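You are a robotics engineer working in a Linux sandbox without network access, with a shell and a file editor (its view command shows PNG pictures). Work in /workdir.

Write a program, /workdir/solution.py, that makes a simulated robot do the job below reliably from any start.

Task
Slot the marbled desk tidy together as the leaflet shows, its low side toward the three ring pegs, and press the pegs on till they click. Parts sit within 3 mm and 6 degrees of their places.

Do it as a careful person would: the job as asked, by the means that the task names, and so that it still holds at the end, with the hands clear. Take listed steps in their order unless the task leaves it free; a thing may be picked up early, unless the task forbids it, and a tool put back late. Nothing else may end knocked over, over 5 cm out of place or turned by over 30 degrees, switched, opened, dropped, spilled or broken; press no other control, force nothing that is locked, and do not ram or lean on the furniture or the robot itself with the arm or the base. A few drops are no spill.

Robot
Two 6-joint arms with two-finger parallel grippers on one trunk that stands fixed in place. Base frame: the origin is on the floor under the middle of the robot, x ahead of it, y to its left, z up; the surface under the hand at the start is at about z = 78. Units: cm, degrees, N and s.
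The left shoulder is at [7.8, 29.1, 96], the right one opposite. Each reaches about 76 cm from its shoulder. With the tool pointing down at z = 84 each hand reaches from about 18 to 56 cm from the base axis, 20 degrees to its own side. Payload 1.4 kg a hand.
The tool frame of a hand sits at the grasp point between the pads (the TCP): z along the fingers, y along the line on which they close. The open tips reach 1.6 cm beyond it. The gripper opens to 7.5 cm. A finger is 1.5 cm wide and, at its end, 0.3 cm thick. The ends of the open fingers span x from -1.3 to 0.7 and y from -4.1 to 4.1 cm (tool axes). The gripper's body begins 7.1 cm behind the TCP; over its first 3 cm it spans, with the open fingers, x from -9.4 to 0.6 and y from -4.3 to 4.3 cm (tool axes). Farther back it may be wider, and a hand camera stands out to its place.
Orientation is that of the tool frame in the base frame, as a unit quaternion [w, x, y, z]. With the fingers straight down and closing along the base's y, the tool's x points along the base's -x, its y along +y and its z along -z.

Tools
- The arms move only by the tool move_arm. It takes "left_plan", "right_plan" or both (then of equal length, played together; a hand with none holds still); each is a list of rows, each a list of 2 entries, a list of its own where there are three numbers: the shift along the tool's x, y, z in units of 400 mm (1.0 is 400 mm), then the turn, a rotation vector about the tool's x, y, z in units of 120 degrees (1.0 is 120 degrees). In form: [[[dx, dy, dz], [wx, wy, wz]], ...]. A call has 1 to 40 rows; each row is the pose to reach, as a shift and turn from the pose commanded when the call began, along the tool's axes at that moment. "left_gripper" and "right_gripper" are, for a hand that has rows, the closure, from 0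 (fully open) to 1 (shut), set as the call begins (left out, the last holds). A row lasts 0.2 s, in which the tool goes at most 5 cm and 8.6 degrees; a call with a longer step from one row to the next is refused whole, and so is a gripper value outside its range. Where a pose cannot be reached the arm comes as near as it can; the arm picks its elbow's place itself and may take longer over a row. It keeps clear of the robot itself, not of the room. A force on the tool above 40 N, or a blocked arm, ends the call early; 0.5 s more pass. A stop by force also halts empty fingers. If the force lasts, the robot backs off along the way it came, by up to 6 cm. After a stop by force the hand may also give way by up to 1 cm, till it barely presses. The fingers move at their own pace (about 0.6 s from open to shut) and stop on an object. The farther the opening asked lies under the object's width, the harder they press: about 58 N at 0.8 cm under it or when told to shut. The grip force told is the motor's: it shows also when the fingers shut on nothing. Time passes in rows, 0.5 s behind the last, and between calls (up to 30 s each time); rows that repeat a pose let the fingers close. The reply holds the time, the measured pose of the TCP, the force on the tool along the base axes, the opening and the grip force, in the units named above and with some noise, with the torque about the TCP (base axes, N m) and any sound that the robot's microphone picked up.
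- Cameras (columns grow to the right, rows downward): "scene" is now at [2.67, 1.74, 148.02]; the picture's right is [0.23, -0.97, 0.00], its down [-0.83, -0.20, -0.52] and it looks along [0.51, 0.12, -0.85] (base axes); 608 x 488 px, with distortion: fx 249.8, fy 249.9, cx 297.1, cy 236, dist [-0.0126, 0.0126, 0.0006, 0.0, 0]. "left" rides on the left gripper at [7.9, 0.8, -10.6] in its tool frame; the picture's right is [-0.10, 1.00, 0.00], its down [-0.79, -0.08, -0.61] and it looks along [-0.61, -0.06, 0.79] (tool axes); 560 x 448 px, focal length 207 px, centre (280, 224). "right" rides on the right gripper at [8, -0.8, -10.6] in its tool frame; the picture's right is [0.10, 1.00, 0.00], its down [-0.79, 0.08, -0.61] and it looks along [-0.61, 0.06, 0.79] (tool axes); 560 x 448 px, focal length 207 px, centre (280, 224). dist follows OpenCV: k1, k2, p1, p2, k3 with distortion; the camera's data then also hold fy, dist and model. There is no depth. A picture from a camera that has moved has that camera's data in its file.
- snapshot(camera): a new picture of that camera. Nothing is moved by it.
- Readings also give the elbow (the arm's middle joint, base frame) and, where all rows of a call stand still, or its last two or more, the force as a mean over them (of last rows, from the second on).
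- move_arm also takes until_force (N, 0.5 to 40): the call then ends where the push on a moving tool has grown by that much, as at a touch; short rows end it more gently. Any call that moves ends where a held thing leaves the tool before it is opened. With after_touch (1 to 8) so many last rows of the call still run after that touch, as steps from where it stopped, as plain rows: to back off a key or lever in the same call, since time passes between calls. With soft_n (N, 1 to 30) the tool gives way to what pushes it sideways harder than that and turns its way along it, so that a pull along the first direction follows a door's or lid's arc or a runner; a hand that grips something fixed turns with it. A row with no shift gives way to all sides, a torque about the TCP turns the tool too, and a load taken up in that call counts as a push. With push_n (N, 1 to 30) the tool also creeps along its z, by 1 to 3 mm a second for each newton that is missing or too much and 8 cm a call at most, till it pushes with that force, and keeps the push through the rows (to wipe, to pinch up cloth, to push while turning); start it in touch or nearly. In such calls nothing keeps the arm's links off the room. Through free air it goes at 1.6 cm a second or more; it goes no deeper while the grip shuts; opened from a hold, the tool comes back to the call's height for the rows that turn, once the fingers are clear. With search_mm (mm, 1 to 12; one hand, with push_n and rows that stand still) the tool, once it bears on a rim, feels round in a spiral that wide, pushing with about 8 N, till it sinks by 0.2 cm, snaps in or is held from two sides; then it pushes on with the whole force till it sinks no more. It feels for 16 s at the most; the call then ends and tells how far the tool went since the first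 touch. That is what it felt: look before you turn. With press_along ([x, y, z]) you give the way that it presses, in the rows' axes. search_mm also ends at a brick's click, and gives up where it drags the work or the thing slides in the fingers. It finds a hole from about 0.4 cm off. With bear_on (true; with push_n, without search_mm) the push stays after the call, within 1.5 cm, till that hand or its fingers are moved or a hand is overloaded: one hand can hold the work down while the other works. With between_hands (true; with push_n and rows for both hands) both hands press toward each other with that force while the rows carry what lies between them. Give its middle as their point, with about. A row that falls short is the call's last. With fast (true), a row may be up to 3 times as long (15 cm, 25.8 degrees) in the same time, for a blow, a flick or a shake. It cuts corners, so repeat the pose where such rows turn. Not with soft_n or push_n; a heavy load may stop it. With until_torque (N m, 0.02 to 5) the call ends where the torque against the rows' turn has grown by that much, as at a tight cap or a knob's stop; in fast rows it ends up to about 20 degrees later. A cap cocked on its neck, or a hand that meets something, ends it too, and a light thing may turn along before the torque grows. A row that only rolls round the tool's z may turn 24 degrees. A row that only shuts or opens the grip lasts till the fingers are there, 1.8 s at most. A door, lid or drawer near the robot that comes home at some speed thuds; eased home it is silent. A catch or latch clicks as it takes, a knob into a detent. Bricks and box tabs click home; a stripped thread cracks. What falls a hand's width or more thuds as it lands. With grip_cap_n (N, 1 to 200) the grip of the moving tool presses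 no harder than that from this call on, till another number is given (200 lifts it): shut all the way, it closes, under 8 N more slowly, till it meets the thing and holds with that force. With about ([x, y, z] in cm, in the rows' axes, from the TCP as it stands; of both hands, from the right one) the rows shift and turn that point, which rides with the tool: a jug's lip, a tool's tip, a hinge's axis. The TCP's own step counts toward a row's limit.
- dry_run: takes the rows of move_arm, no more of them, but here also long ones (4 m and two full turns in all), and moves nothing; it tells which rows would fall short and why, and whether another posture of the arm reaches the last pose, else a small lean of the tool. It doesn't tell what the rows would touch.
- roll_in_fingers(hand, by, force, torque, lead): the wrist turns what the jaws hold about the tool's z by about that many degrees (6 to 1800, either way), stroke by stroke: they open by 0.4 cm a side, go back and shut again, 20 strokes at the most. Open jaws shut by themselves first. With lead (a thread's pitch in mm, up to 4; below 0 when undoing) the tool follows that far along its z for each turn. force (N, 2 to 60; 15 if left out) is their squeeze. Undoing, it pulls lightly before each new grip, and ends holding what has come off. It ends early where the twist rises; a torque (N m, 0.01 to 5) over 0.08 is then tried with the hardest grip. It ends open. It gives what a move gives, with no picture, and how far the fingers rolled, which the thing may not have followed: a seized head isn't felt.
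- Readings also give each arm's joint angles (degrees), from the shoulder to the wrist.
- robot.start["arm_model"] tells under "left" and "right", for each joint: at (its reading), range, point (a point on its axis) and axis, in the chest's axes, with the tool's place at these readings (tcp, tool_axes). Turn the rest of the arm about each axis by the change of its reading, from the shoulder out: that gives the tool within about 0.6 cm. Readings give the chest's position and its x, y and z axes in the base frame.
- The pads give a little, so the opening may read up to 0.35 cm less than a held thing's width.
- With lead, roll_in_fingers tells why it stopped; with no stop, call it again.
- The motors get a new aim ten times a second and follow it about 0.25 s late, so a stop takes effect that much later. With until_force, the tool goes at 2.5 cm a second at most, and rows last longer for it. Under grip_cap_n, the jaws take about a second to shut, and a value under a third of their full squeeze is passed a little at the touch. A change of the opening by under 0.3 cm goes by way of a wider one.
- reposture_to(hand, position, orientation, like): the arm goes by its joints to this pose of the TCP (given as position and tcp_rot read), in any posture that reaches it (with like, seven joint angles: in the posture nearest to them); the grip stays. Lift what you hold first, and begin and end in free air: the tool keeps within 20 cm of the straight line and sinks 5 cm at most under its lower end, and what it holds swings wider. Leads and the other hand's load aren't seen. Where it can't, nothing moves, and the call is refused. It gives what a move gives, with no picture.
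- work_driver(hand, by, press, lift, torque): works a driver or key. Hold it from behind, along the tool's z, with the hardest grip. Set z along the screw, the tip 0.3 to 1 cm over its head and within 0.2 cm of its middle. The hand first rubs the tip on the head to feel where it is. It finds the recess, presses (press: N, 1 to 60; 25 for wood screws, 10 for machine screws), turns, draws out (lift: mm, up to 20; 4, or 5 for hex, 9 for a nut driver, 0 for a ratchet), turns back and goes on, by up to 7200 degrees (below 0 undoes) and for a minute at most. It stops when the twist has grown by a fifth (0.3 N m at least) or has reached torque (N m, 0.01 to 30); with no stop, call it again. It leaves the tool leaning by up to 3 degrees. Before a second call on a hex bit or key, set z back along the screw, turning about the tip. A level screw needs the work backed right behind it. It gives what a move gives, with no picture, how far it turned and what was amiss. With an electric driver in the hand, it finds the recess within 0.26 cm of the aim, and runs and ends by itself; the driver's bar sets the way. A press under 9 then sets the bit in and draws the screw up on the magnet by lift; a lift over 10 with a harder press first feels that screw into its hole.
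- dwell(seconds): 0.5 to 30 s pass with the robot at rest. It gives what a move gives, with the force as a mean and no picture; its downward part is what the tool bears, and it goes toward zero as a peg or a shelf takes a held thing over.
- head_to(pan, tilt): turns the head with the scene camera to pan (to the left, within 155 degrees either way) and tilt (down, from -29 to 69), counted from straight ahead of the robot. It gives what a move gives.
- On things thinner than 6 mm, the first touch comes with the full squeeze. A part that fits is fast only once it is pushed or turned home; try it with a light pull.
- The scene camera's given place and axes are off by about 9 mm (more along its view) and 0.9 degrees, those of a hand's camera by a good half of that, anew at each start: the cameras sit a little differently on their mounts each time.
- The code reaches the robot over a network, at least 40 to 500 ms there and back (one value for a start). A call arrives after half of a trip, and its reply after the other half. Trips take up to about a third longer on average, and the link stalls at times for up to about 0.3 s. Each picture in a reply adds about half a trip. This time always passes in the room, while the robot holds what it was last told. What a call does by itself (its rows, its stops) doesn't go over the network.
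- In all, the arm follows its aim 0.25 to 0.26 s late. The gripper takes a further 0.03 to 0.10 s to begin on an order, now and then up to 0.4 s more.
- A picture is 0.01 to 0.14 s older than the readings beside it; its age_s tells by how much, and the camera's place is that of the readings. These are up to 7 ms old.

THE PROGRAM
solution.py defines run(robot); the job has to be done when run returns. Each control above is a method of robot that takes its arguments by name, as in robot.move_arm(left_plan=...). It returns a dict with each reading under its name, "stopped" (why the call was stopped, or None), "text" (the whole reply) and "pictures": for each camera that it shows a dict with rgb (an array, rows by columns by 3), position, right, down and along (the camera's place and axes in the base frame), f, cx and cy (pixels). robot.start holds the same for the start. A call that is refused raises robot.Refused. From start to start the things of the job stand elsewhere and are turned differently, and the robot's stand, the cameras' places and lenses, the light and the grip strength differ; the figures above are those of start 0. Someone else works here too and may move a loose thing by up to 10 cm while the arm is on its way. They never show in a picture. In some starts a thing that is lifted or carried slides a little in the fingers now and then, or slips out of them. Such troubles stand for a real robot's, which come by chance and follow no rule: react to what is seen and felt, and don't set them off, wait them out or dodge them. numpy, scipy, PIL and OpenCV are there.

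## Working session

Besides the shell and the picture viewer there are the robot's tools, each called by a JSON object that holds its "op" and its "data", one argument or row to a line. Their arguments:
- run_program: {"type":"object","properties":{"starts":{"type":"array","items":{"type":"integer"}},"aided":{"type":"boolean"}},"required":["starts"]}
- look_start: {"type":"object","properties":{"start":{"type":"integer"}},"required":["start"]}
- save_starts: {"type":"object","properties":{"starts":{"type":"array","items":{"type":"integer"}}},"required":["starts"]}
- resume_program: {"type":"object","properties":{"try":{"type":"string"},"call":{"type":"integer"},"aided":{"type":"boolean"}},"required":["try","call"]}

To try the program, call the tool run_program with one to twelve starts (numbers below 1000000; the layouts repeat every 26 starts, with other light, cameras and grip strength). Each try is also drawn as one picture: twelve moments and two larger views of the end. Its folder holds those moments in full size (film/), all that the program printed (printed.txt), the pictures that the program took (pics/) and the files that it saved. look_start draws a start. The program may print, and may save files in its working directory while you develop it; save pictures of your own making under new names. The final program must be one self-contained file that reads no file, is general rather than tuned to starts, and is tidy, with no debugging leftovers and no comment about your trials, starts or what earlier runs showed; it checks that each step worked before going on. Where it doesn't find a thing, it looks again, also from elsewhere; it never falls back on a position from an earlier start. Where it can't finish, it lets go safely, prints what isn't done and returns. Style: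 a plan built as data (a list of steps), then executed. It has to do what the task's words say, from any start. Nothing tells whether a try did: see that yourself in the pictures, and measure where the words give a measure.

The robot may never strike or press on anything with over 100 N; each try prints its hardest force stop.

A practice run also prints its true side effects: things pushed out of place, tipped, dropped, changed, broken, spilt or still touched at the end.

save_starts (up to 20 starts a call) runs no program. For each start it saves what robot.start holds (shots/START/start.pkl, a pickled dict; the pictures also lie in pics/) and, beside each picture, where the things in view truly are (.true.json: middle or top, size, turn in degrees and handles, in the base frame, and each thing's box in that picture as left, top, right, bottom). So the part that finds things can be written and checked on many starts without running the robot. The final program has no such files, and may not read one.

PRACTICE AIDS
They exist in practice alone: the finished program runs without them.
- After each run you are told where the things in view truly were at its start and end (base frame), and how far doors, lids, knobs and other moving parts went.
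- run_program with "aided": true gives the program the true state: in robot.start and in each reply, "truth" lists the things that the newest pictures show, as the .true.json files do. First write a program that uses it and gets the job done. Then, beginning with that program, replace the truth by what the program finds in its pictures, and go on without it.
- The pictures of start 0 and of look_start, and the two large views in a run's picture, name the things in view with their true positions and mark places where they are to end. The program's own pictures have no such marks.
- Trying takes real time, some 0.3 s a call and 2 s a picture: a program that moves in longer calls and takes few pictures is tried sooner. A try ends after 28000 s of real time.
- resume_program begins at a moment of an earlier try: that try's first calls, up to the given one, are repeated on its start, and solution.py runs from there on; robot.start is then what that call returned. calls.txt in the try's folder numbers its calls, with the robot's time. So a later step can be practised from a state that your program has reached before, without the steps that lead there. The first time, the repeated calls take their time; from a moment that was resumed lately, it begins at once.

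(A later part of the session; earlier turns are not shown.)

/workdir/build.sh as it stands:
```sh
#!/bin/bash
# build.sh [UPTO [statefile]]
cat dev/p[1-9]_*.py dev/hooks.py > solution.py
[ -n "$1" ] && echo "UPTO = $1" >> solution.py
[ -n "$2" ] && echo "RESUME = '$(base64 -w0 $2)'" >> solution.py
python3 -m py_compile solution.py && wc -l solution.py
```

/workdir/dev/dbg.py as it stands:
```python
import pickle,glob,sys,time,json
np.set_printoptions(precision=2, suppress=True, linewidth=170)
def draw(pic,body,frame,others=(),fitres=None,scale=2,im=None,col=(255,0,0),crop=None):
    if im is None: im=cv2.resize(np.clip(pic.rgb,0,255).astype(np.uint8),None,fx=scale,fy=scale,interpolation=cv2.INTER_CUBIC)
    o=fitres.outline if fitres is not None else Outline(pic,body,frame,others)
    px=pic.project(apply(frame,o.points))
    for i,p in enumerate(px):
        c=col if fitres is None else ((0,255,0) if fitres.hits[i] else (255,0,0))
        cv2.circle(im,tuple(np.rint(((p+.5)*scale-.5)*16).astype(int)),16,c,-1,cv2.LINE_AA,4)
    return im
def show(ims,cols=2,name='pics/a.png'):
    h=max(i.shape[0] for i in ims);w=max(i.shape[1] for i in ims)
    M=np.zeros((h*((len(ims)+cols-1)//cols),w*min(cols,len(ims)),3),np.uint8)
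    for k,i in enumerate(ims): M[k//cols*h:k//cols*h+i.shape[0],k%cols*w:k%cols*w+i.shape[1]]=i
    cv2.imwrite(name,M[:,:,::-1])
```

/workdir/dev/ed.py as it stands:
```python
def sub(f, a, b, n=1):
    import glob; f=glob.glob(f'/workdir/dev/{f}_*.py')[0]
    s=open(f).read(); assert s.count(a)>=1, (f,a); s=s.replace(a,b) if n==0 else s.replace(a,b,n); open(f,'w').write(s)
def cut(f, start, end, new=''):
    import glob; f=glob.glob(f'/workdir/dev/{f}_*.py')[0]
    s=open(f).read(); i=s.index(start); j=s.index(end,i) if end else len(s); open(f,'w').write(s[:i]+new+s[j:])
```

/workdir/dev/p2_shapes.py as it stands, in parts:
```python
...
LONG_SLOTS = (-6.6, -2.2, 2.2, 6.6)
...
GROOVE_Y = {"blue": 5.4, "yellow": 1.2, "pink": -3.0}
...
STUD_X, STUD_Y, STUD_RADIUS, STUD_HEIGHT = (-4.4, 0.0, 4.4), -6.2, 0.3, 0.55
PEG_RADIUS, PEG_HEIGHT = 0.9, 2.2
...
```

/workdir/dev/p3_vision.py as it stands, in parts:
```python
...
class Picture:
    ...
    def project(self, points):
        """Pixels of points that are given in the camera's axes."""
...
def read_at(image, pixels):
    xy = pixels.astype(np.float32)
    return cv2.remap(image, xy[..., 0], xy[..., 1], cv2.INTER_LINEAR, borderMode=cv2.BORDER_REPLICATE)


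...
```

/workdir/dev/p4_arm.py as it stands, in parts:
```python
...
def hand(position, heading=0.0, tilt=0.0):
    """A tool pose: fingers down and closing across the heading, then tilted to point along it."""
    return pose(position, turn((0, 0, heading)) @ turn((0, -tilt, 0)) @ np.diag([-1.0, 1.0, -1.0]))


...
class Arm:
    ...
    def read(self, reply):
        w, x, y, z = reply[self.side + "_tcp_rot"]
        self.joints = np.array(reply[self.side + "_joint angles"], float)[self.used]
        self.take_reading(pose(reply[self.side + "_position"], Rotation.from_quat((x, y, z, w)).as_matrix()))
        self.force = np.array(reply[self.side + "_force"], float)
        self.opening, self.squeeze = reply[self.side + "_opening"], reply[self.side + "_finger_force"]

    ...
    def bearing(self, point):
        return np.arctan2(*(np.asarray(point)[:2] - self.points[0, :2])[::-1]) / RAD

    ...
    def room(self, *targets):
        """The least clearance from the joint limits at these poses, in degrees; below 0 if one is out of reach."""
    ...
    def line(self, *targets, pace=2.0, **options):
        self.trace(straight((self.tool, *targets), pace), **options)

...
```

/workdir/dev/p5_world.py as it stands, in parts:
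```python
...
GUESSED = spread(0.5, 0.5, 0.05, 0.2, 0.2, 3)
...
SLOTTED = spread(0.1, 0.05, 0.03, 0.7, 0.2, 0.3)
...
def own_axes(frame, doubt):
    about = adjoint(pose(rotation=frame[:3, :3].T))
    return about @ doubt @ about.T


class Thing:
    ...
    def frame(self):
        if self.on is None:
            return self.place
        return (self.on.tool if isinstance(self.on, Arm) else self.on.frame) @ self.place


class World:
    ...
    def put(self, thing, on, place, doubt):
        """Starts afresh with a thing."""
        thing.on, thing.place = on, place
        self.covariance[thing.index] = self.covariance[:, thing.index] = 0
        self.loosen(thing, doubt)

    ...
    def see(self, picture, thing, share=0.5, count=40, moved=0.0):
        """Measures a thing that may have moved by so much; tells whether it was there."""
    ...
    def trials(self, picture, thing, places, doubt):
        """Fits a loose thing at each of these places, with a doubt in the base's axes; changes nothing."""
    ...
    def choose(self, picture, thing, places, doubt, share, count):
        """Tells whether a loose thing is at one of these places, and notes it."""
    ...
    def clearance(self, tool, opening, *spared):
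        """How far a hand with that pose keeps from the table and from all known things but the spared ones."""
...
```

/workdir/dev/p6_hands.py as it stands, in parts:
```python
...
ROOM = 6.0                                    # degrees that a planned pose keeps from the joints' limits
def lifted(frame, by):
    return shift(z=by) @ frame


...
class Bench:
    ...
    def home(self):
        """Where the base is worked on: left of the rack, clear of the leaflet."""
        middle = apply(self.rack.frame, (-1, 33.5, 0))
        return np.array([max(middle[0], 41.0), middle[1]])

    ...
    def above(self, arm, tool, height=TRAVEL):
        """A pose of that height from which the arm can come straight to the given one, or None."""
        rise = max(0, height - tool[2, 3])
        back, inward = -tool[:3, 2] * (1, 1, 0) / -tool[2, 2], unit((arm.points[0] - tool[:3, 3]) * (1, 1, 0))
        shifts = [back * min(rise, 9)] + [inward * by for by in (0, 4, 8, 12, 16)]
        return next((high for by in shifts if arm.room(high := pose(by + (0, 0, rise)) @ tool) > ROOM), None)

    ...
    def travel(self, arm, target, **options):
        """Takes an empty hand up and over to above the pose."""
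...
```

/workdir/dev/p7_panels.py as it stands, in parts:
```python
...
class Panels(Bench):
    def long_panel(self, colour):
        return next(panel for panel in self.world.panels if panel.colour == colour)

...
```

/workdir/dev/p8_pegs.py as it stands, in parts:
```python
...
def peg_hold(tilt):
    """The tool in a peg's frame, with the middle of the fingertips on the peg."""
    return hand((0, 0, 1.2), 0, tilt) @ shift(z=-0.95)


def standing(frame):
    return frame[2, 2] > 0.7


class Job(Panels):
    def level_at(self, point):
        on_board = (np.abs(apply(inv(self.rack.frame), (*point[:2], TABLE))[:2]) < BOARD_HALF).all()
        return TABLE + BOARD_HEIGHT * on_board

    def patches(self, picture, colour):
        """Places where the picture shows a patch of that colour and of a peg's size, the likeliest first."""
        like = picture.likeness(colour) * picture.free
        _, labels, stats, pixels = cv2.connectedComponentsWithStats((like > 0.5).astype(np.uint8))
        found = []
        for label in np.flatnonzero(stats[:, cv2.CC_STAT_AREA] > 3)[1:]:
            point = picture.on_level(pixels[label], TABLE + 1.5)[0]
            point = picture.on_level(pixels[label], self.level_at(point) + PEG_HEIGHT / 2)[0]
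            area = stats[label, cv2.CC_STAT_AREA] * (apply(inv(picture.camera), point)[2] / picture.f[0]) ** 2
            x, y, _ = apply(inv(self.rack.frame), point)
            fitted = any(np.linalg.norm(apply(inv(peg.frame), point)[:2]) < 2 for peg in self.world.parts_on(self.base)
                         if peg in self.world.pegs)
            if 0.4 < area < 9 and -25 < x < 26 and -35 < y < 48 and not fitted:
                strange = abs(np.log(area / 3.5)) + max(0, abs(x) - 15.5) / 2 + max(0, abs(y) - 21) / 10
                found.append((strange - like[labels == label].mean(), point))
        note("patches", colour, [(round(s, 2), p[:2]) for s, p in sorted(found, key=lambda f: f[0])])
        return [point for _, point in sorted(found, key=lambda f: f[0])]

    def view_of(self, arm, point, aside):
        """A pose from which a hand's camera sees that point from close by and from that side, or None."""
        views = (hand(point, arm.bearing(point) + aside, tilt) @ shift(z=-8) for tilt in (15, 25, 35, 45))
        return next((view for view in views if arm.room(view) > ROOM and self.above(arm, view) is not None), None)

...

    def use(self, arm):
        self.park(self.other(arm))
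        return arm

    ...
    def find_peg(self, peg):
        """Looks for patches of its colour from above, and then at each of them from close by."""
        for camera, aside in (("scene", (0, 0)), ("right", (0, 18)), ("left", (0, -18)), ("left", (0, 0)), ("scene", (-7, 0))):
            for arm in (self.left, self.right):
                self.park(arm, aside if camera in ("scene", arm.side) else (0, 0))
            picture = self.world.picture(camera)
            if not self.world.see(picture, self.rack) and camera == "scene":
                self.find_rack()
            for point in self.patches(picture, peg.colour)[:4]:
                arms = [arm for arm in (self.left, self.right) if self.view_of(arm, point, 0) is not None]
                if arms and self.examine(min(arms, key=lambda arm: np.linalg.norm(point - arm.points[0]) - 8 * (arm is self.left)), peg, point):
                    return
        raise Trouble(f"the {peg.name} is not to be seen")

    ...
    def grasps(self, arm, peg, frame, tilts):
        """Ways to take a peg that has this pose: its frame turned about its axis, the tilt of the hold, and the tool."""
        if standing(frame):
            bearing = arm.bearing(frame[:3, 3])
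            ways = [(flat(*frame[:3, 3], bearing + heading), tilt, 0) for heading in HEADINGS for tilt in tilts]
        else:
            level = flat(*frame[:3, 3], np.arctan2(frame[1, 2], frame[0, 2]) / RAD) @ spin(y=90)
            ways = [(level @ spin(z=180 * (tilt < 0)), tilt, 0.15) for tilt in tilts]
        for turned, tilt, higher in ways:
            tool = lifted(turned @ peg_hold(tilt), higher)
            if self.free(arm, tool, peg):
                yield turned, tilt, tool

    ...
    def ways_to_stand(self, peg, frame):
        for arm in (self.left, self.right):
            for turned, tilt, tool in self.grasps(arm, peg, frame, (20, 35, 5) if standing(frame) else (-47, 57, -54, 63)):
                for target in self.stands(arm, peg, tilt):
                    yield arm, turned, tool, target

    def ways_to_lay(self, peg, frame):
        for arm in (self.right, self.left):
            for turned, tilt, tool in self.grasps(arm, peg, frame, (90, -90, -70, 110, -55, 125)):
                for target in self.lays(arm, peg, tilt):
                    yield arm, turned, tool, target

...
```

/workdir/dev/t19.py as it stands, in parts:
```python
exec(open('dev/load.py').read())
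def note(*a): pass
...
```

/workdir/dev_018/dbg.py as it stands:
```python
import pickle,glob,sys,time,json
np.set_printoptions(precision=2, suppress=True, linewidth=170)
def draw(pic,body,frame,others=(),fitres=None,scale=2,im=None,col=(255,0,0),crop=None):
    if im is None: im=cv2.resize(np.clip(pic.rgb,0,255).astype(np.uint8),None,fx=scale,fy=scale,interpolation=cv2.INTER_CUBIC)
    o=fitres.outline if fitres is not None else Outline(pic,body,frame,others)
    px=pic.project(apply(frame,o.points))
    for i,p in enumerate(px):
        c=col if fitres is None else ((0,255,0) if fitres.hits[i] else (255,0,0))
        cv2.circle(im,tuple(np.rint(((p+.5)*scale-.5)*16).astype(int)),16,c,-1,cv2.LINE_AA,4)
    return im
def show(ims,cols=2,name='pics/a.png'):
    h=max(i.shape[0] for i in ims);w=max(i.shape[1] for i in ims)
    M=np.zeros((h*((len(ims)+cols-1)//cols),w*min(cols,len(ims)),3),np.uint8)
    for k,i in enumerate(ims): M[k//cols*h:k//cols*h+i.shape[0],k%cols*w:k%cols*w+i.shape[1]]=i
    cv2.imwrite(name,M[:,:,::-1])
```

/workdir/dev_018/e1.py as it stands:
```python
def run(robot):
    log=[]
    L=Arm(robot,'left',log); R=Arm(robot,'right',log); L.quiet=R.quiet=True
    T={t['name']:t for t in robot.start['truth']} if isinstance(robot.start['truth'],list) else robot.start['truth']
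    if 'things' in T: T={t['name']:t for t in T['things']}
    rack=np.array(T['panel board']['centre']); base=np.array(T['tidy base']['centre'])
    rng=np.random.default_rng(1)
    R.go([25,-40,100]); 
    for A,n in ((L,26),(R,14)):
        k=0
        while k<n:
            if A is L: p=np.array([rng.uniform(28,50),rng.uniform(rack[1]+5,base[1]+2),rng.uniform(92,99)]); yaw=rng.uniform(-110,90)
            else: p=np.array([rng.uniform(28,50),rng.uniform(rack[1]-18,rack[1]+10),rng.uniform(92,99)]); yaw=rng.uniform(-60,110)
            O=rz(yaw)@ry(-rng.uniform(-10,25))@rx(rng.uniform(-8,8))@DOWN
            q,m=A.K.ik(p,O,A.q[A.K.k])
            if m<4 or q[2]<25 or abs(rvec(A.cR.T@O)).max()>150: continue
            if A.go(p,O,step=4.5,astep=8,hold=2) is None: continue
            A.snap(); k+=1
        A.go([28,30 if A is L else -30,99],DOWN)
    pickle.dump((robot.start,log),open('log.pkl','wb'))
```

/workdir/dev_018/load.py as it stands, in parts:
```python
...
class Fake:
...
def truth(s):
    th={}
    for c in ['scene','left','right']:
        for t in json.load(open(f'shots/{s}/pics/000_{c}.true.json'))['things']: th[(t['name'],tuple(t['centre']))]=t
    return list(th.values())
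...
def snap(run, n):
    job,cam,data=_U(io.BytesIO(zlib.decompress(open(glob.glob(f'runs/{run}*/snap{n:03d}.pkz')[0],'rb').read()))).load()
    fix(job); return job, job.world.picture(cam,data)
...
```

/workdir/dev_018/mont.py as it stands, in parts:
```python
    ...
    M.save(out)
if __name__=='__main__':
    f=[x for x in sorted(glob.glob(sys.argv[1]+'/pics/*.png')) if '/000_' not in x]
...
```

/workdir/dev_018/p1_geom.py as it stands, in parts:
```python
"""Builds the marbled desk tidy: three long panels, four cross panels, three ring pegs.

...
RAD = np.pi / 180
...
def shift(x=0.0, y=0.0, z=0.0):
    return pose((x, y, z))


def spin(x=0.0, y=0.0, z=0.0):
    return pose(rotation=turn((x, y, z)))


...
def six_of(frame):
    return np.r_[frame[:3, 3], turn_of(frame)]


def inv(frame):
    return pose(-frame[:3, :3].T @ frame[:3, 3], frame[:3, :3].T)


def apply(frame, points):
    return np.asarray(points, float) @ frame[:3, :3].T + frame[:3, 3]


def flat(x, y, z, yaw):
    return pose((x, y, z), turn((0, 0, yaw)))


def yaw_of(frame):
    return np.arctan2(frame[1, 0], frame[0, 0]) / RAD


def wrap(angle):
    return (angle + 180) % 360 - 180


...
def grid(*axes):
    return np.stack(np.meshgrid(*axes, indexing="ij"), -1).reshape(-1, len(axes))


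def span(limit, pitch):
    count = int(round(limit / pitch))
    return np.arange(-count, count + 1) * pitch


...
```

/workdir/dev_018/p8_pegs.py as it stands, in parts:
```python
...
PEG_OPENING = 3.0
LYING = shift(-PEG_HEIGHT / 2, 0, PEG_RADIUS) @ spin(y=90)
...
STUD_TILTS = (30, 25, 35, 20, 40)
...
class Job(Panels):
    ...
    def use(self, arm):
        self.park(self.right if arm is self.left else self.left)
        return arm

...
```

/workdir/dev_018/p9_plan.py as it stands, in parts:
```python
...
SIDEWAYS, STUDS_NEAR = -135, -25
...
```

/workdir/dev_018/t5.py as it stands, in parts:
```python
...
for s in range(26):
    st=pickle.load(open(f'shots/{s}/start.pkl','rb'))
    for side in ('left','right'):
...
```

```bash
cd /workdir; cat > dev/t14.py <<'E'
exec(open('dev/load.py').read())
def note(*a): pass
def setup(s):
    job=Job(Fake(pickle.load(open(f'shots/{s}/start.pkl','rb')))); w=job.world; T=truth(s)
    r=[t for t in T if t['name']=='panel board'][0]
    w.put(w.rack,None,flat(*r['centre'][:2],78.9,r['yaw']+90),GUESSED)
    w.put(w.base,None,flat(*job.home(),79.5,job.left.bearing(job.home())+STUDS_NEAR-90),GUESSED)
    for c in GROOVE_Y: w.put(job.long_panel(c),w.base,flat(0,GROOVE_Y[c],-.6,180),SLOTTED)
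    for k,x in zip((0,2,4,6),LONG_SLOTS): w.put(w.panels[k],w.base,flat(x,1.2,0.05,90),SLOTTED)
    return job,T
if __name__=='__main__' and sys.argv[0].endswith('t14.py'):
  for s in map(int,sys.argv[1:]) if len(sys.argv)>1 else range(26):
    job,T=setup(s); w=job.world
    seat=flat(0,STUD_Y,.1,90); peg=w.pegs[0]; out=[]; t0=time.time()
    tilts=[tilt for tilt in STUD_TILTS if all(job.left.room(w.base.frame@flat(x,STUD_Y,.1,90)@peg_hold(tilt))>ROOM for x in STUD_X)]
    for t in [t for t in T if t['name']=='ring peg']:
        c=t['centre']; fr=flat(*c[:2],job.level_at(c),0)
        g=next(job.grasps(job.left,peg,fr,tilts),None)
        if g: out.append('L%d/%d'%(g[1],wrap(yaw_of(g[0])-job.left.bearing(c))))
        else:
            g=next(job.ways_to_stand(peg,fr),None); out.append(g[0].side if g else 'NONE')
    print(s,tilts,out,'%.0fs'%(time.time()-t0),flush=True)
E
cat > dev/t20.py <<'E'
exec(open('dev/t14.py').read())
for s in (14,19,24):
    job,T=setup(s); w=job.world; peg=w.pegs[0]
    for t in [t for t in T if t['name']=='ring peg']:
        c=np.array(t['centre']); loc=apply(inv(job.rack.frame),c)
        if c[2]<79.0:
            print(s,t,loc, yaw_of(job.rack.frame))
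            y0=yaw_of(job.rack.frame)+(0 if loc[0]>0 else 180)
            for d in (-20,-10,-5,0,5,10,20):
                f=flat(*c[:2],78,y0+d)@LYING
                row=[]
                for arm in (job.left,job.right):
                    level = flat(*f[:3, 3], np.arctan2(f[1, 2], f[0, 2]) / RAD) @ spin(y=90)
                    for tilt in (90,-90,-70,110,-55,125,57,-47,70):
                        tool=lifted(level@spin(z=180*(tilt<0))@peg_hold(tilt),0.15)
                        r=arm.room(tool,lifted(tool,3))
                        if r>0: row.append('%s%d r%.0f c%.2f a%d'%(arm.side[0],tilt,r,min(w.clearance(lifted(tool,b),PEG_OPENING,peg) for b in (0,1,2.5)),job.above(arm,tool) is not None))
                print(d,row)
E
python3 dev/t20.py
```

```text
14 {'name': 'ring peg', 'centre': [55.4, -13.7, 78.9], 'size': [1.8, 1.8, 2.2], 'yaw': -84.0, 'tilt': 89, 'foot_top_z': [77.7, 80.1]} [11.02 -2.49  0.  ] 2.0
-20 ['r110 r37 c0.25 a1', 'r125 r62 c0.20 a1']
-10 ['r110 r40 c0.33 a1', 'r125 r67 c0.31 a1']
-5 ['r110 r41 c0.33 a1', 'r125 r69 c0.31 a1']
0 ['r110 r42 c0.33 a1', 'r125 r71 c0.31 a1']
5 ['r110 r43 c0.33 a1', 'r125 r72 c0.31 a1']
10 ['r110 r43 c0.33 a1', 'r125 r73 c0.31 a1']
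20 ['r110 r43 c0.25 a1', 'r125 r73 c0.20 a1']
19 {'name': 'ring peg', 'centre': [31.1, 2.2, 78.8], 'size': [1.8, 1.8, 2.2], 'yaw': 89.0, 'tilt': 90, 'foot_top_z': [77.7, 80.0]} [-11.53   0.2   -0.1 ] -3.0
-20 ['l-90 r35 c0.32 a1', 'l-70 r59 c0.33 a1', 'l-55 r43 c0.31 a1', 'l-47 r35 c0.32 a1', 'r-90 r34 c0.32 a1', 'r-70 r41 c0.33 a1', 'r-55 r35 c0.31 a1', 'r-47 r31 c0.32 a1']
-10 ['l-90 r35 c0.43 a1', 'l-70 r59 c0.33 a1', 'l-55 r46 c0.31 a1', 'l-47 r39 c0.32 a1', 'r-90 r33 c0.43 a1', 'r-70 r45 c0.33 a1', 'r-55 r47 c0.31 a1', 'r-47 r45 c0.32 a1']
-5 ['l-90 r36 c0.43 a1', 'l-70 r58 c0.33 a1', 'l-55 r48 c0.31 a1', 'l-47 r42 c0.32 a1', 'r-90 r32 c0.43 a1', 'r-70 r47 c0.33 a1', 'r-55 r53 c0.31 a1', 'r-47 r48 c0.32 a1']
0 ['l-90 r36 c0.43 a1', 'l-70 r56 c0.33 a1', 'l-55 r50 c0.31 a1', 'l-47 r44 c0.32 a1', 'r-90 r32 c0.43 a1', 'r-70 r49 c0.33 a1', 'r-55 r57 c0.31 a1', 'r-47 r49 c0.32 a1']
5 ['l-90 r36 c0.43 a1', 'l-70 r55 c0.33 a1', 'l-55 r52 c0.31 a1', 'l57 r4 c0.31 a1', 'l-47 r47 c0.32 a1', 'l70 r1 c0.33 a1', 'r-90 r31 c0.43 a1', 'r-70 r51 c0.33 a1', 'r-55 r59 c0.31 a1', 'r-47 r51 c0.32 a1']
10 ['l-90 r37 c0.43 a1', 'l-70 r53 c0.33 a1', 'l-55 r54 c0.31 a1', 'l57 r10 c0.31 a1', 'l-47 r49 c0.32 a1', 'l70 r7 c0.33 a1', 'r-90 r31 c0.43 a1', 'r-70 r53 c0.33 a1', 'r-55 r59 c0.31 a1', 'r-47 r53 c0.32 a1']
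20 ['l90 r9 c0.43 a1', 'l-90 r37 c0.32 a1', 'l-70 r49 c0.33 a1', 'l-55 r46 c0.31 a1', 'l57 r23 c0.31 a1', 'l-47 r44 c0.32 a1', 'l70 r18 c0.33 a1', 'r-90 r30 c0.32 a1', 'r-70 r56 c0.33 a1', 'r-55 r55 c0.31 a1', 'r-47 r48 c0.32 a1']
24 {'name': 'ring peg', 'centre': [59.1, -23.0, 78.8], 'size': [1.8, 1.8, 2.2], 'yaw': -95.0, 'tilt': 90, 'foot_top_z': [77.7, 80.0]} [ 11.3 -13.9  -0.1] 0.0
-20 ['r110 r35 c0.33 a1', 'r125 r64 c0.31 a1']
-10 ['r110 r38 c0.33 a1', 'r125 r68 c0.31 a1']
-5 ['r110 r38 c0.33 a1', 'r125 r70 c0.31 a1']
0 ['r110 r39 c0.33 a1', 'r125 r71 c0.31 a1']
5 ['r110 r39 c0.33 a1', 'r125 r71 c0.31 a1']
10 ['r110 r39 c0.33 a1', 'r125 r71 c0.31 a1']
20 ['r110 r38 c0.33 a1', 'r125 r70 c0.31 a1']
```

```bash
cd /workdir; cat > /tmp/e.py <<'E'
exec(open('dev/ed.py').read())
sub('p8','''            if 0.4 < area < 9 and -25 < x < 26 and -35 < y < 48 and not fitted:''','''            if 0.4 < area < 9 and -25 < x < 18.5 and -35 < y < 48 and not fitted:''')
cut('p8','    def view_of(self','    def use(self','''    def view_of(self, arm, point, heading):
        """A pose from which a hand's camera sees that point from close by, looking along the heading, or None."""
        views = (hand(point, heading, tilt) @ shift(z=-8) for tilt in (15, 25, 35, 45))
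        return next((view for view in views if arm.room(view) > ROOM and self.above(arm, view) is not None), None)

    def view(self, arm, point, headings):
        """A picture of that point from the first of the headings that the arm can take."""
        view = next((view for heading in headings if (view := self.view_of(arm, point, heading)) is not None), None)
        if view is not None:
            self.travel(self.use(arm), view, opening=PEG_OPENING + 1)
            if self.world.clearance(view, PEG_OPENING + 1) > 1.5:
                arm.line(view)
        picture = self.world.picture(arm.side)
        self.world.see(picture, self.rack)
        return picture

    def examine(self, arm, peg, point):
        """Tells whether the patch near that point is the peg. It takes two views to tell how a peg rests."""
        world, shares, bearing = self.world, np.zeros(len(PEG_POSES)), arm.bearing(point)
        for aside in (-30, 30):
            picture = self.view(arm, point, (bearing + aside, bearing))
            near = [other for other in self.patches(picture, peg.colour) if np.linalg.norm(other - point) < 12]
            if not near:
                return False
            point = min(near, key=lambda other: np.linalg.norm(other - point))
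            places = [flat(*point[:2], self.level_at(point), 0) @ way for way in PEG_POSES]
            shares += [found.share / 2 for found in world.trials(picture, peg, places, PATCH)]
            note("examine", shares)
        shares[0] += 0.03
        if shares.max() < 0.6 or not world.choose(picture, peg, [places[shares.argmax()]], PATCH, 0.45, 8):
            return False
        if not standing(peg.frame):
            axis = wrap(2 * (axis_of(peg.frame) - bearing)) / 2
            picture = self.view(arm, point, bearing + axis * np.array([1, 0.7, 0.4]))
            world.see(picture, peg, 0.5, 8, own_axes(peg.frame, PATCH))
            if not foot_fits(picture, peg.frame):
                world.put(peg, None, peg.frame @ shift(z=PEG_HEIGHT) @ spin(x=180), own_axes(peg.frame, PATCH))
        return True

''')
sub('p8','''class Job(Panels):''','''def axis_of(frame):
    return np.arctan2(frame[1, 2], frame[0, 2]) / RAD


def foot_fits(picture, frame):
    """Whether a lying peg is that way round: the end that faces the camera has a dark hole only if it is the foot."""
    seen = inv(picture.camera) @ frame
    foot_near = inv(seen)[2, 3] < PEG_HEIGHT / 2
    disc = grid(span(0.6, 0.1), span(0.6, 0.1), [0 if foot_near else PEG_HEIGHT])
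    light = read_at(picture.rgb.max(2), picture.project(apply(seen, disc))[None])[0]
    radius = np.linalg.norm(disc[:, :2], axis=1)
    ratio = np.percentile(light[radius < 0.35], 15) / np.percentile(light[(radius > 0.4) & (radius < 0.65)], 70)
    note("hole", foot_near, ratio)
    return (ratio < 0.7) == foot_near


class Job(Panels):''')
sub('p8','''np.arctan2(frame[1, 2], frame[0, 2]) / RAD) @ spin(y=90)''','''axis_of(frame)) @ spin(y=90)''')
sub('p8','''if self.view_of(arm, point, 0) is not None]''','''if self.view_of(arm, point, arm.bearing(point)) is not None]''')
E
python3 /tmp/e.py
cat > dev/t19.py <<'E'
exec(open('dev/load.py').read())
_n=note
ims=[]
for n in (417,421,443,447):
    def note(*a): pass
    job,pic=snap('023_start14',n); w=job.world; w.see(pic,job.rack); del pic.im
    peg=w.pegs[1]; pt=job.patches(pic,'purple')[0]
    note=_n
    places=[flat(*pt[:2],job.level_at(pt),0)@x for x in PEG_POSES]
    w.choose(pic,peg,[places[1]],PATCH,0.4,8)
    print(apply(inv(job.rack.frame),apply(peg.frame,(0,0,1.1))),axis_of(peg.frame)-yaw_of(job.rack.frame),foot_fits(pic,peg.frame),foot_fits(pic,peg.frame@shift(z=PEG_HEIGHT)@spin(x=180)))
    print(six_of(peg.frame@shift(z=PEG_HEIGHT)@spin(x=180)), [ (a.side,six_of(t)) for a,_,t,_ in [next(job.ways_to_lay(peg,peg.frame))]])
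E
python3 dev/t19.py
```

```text
    choose right purple peg [('0.81', 21)] [ 55.47 -13.21  78.9 ] 0.0
    hole True 0.37083143
    hole False 0.37083143
[11.02 -2.38  0.08] -0.005895004456559327 True False
[  57.89  -13.25   78.9   126.47    1.79 -126.46] [('right', array([ 56.57, -13.28,  79.95,  -2.26, 159.99,   0.4 ]))]
    choose right purple peg [('0.62', 13)] [ 55.45 -13.26  78.9 ] 0.0
    hole True 0.6236381
    hole False 0.6236381
[11.   -2.28  0.07] 2.023591706942564 True False
[  57.85  -13.09   78.9   125.42    4.02 -125.41] [('right', array([ 56.53, -13.18,  79.94,  -5.12, 159.93,   0.9 ]))]
    choose right purple peg [('0.88', 22)] [ 55.44 -13.19  78.9 ] 0.0
    hole True 0.30551165
    hole False 0.30551165
[10.99 -2.37  0.08] -0.7728039648599184 True False
[  57.84  -13.26   78.9   126.86    0.93 -126.85] [('right', array([ 56.51, -13.28,  79.95,  -1.17, 160.  ,   0.21]))]
    choose right purple peg [('0.62', 13)] [ 55.45 -13.24  78.9 ] 0.0
    hole True 0.54896015
    hole False 0.54896015
[11.01 -2.25  0.07] -0.7962058794150675 True False
[  57.85  -13.13   78.9   126.87    0.91 -126.86] [('right', array([ 56.52, -13.15,  79.94,  -1.15, 160.  ,   0.2 ]))]
```

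```bash
cd /workdir; ./build.sh; df -h . | tail -1; du -sh runs
```

```text
1842 solution.py
/dev/vda        252G  2.8G   79G   4% /
1.4G	runs
```

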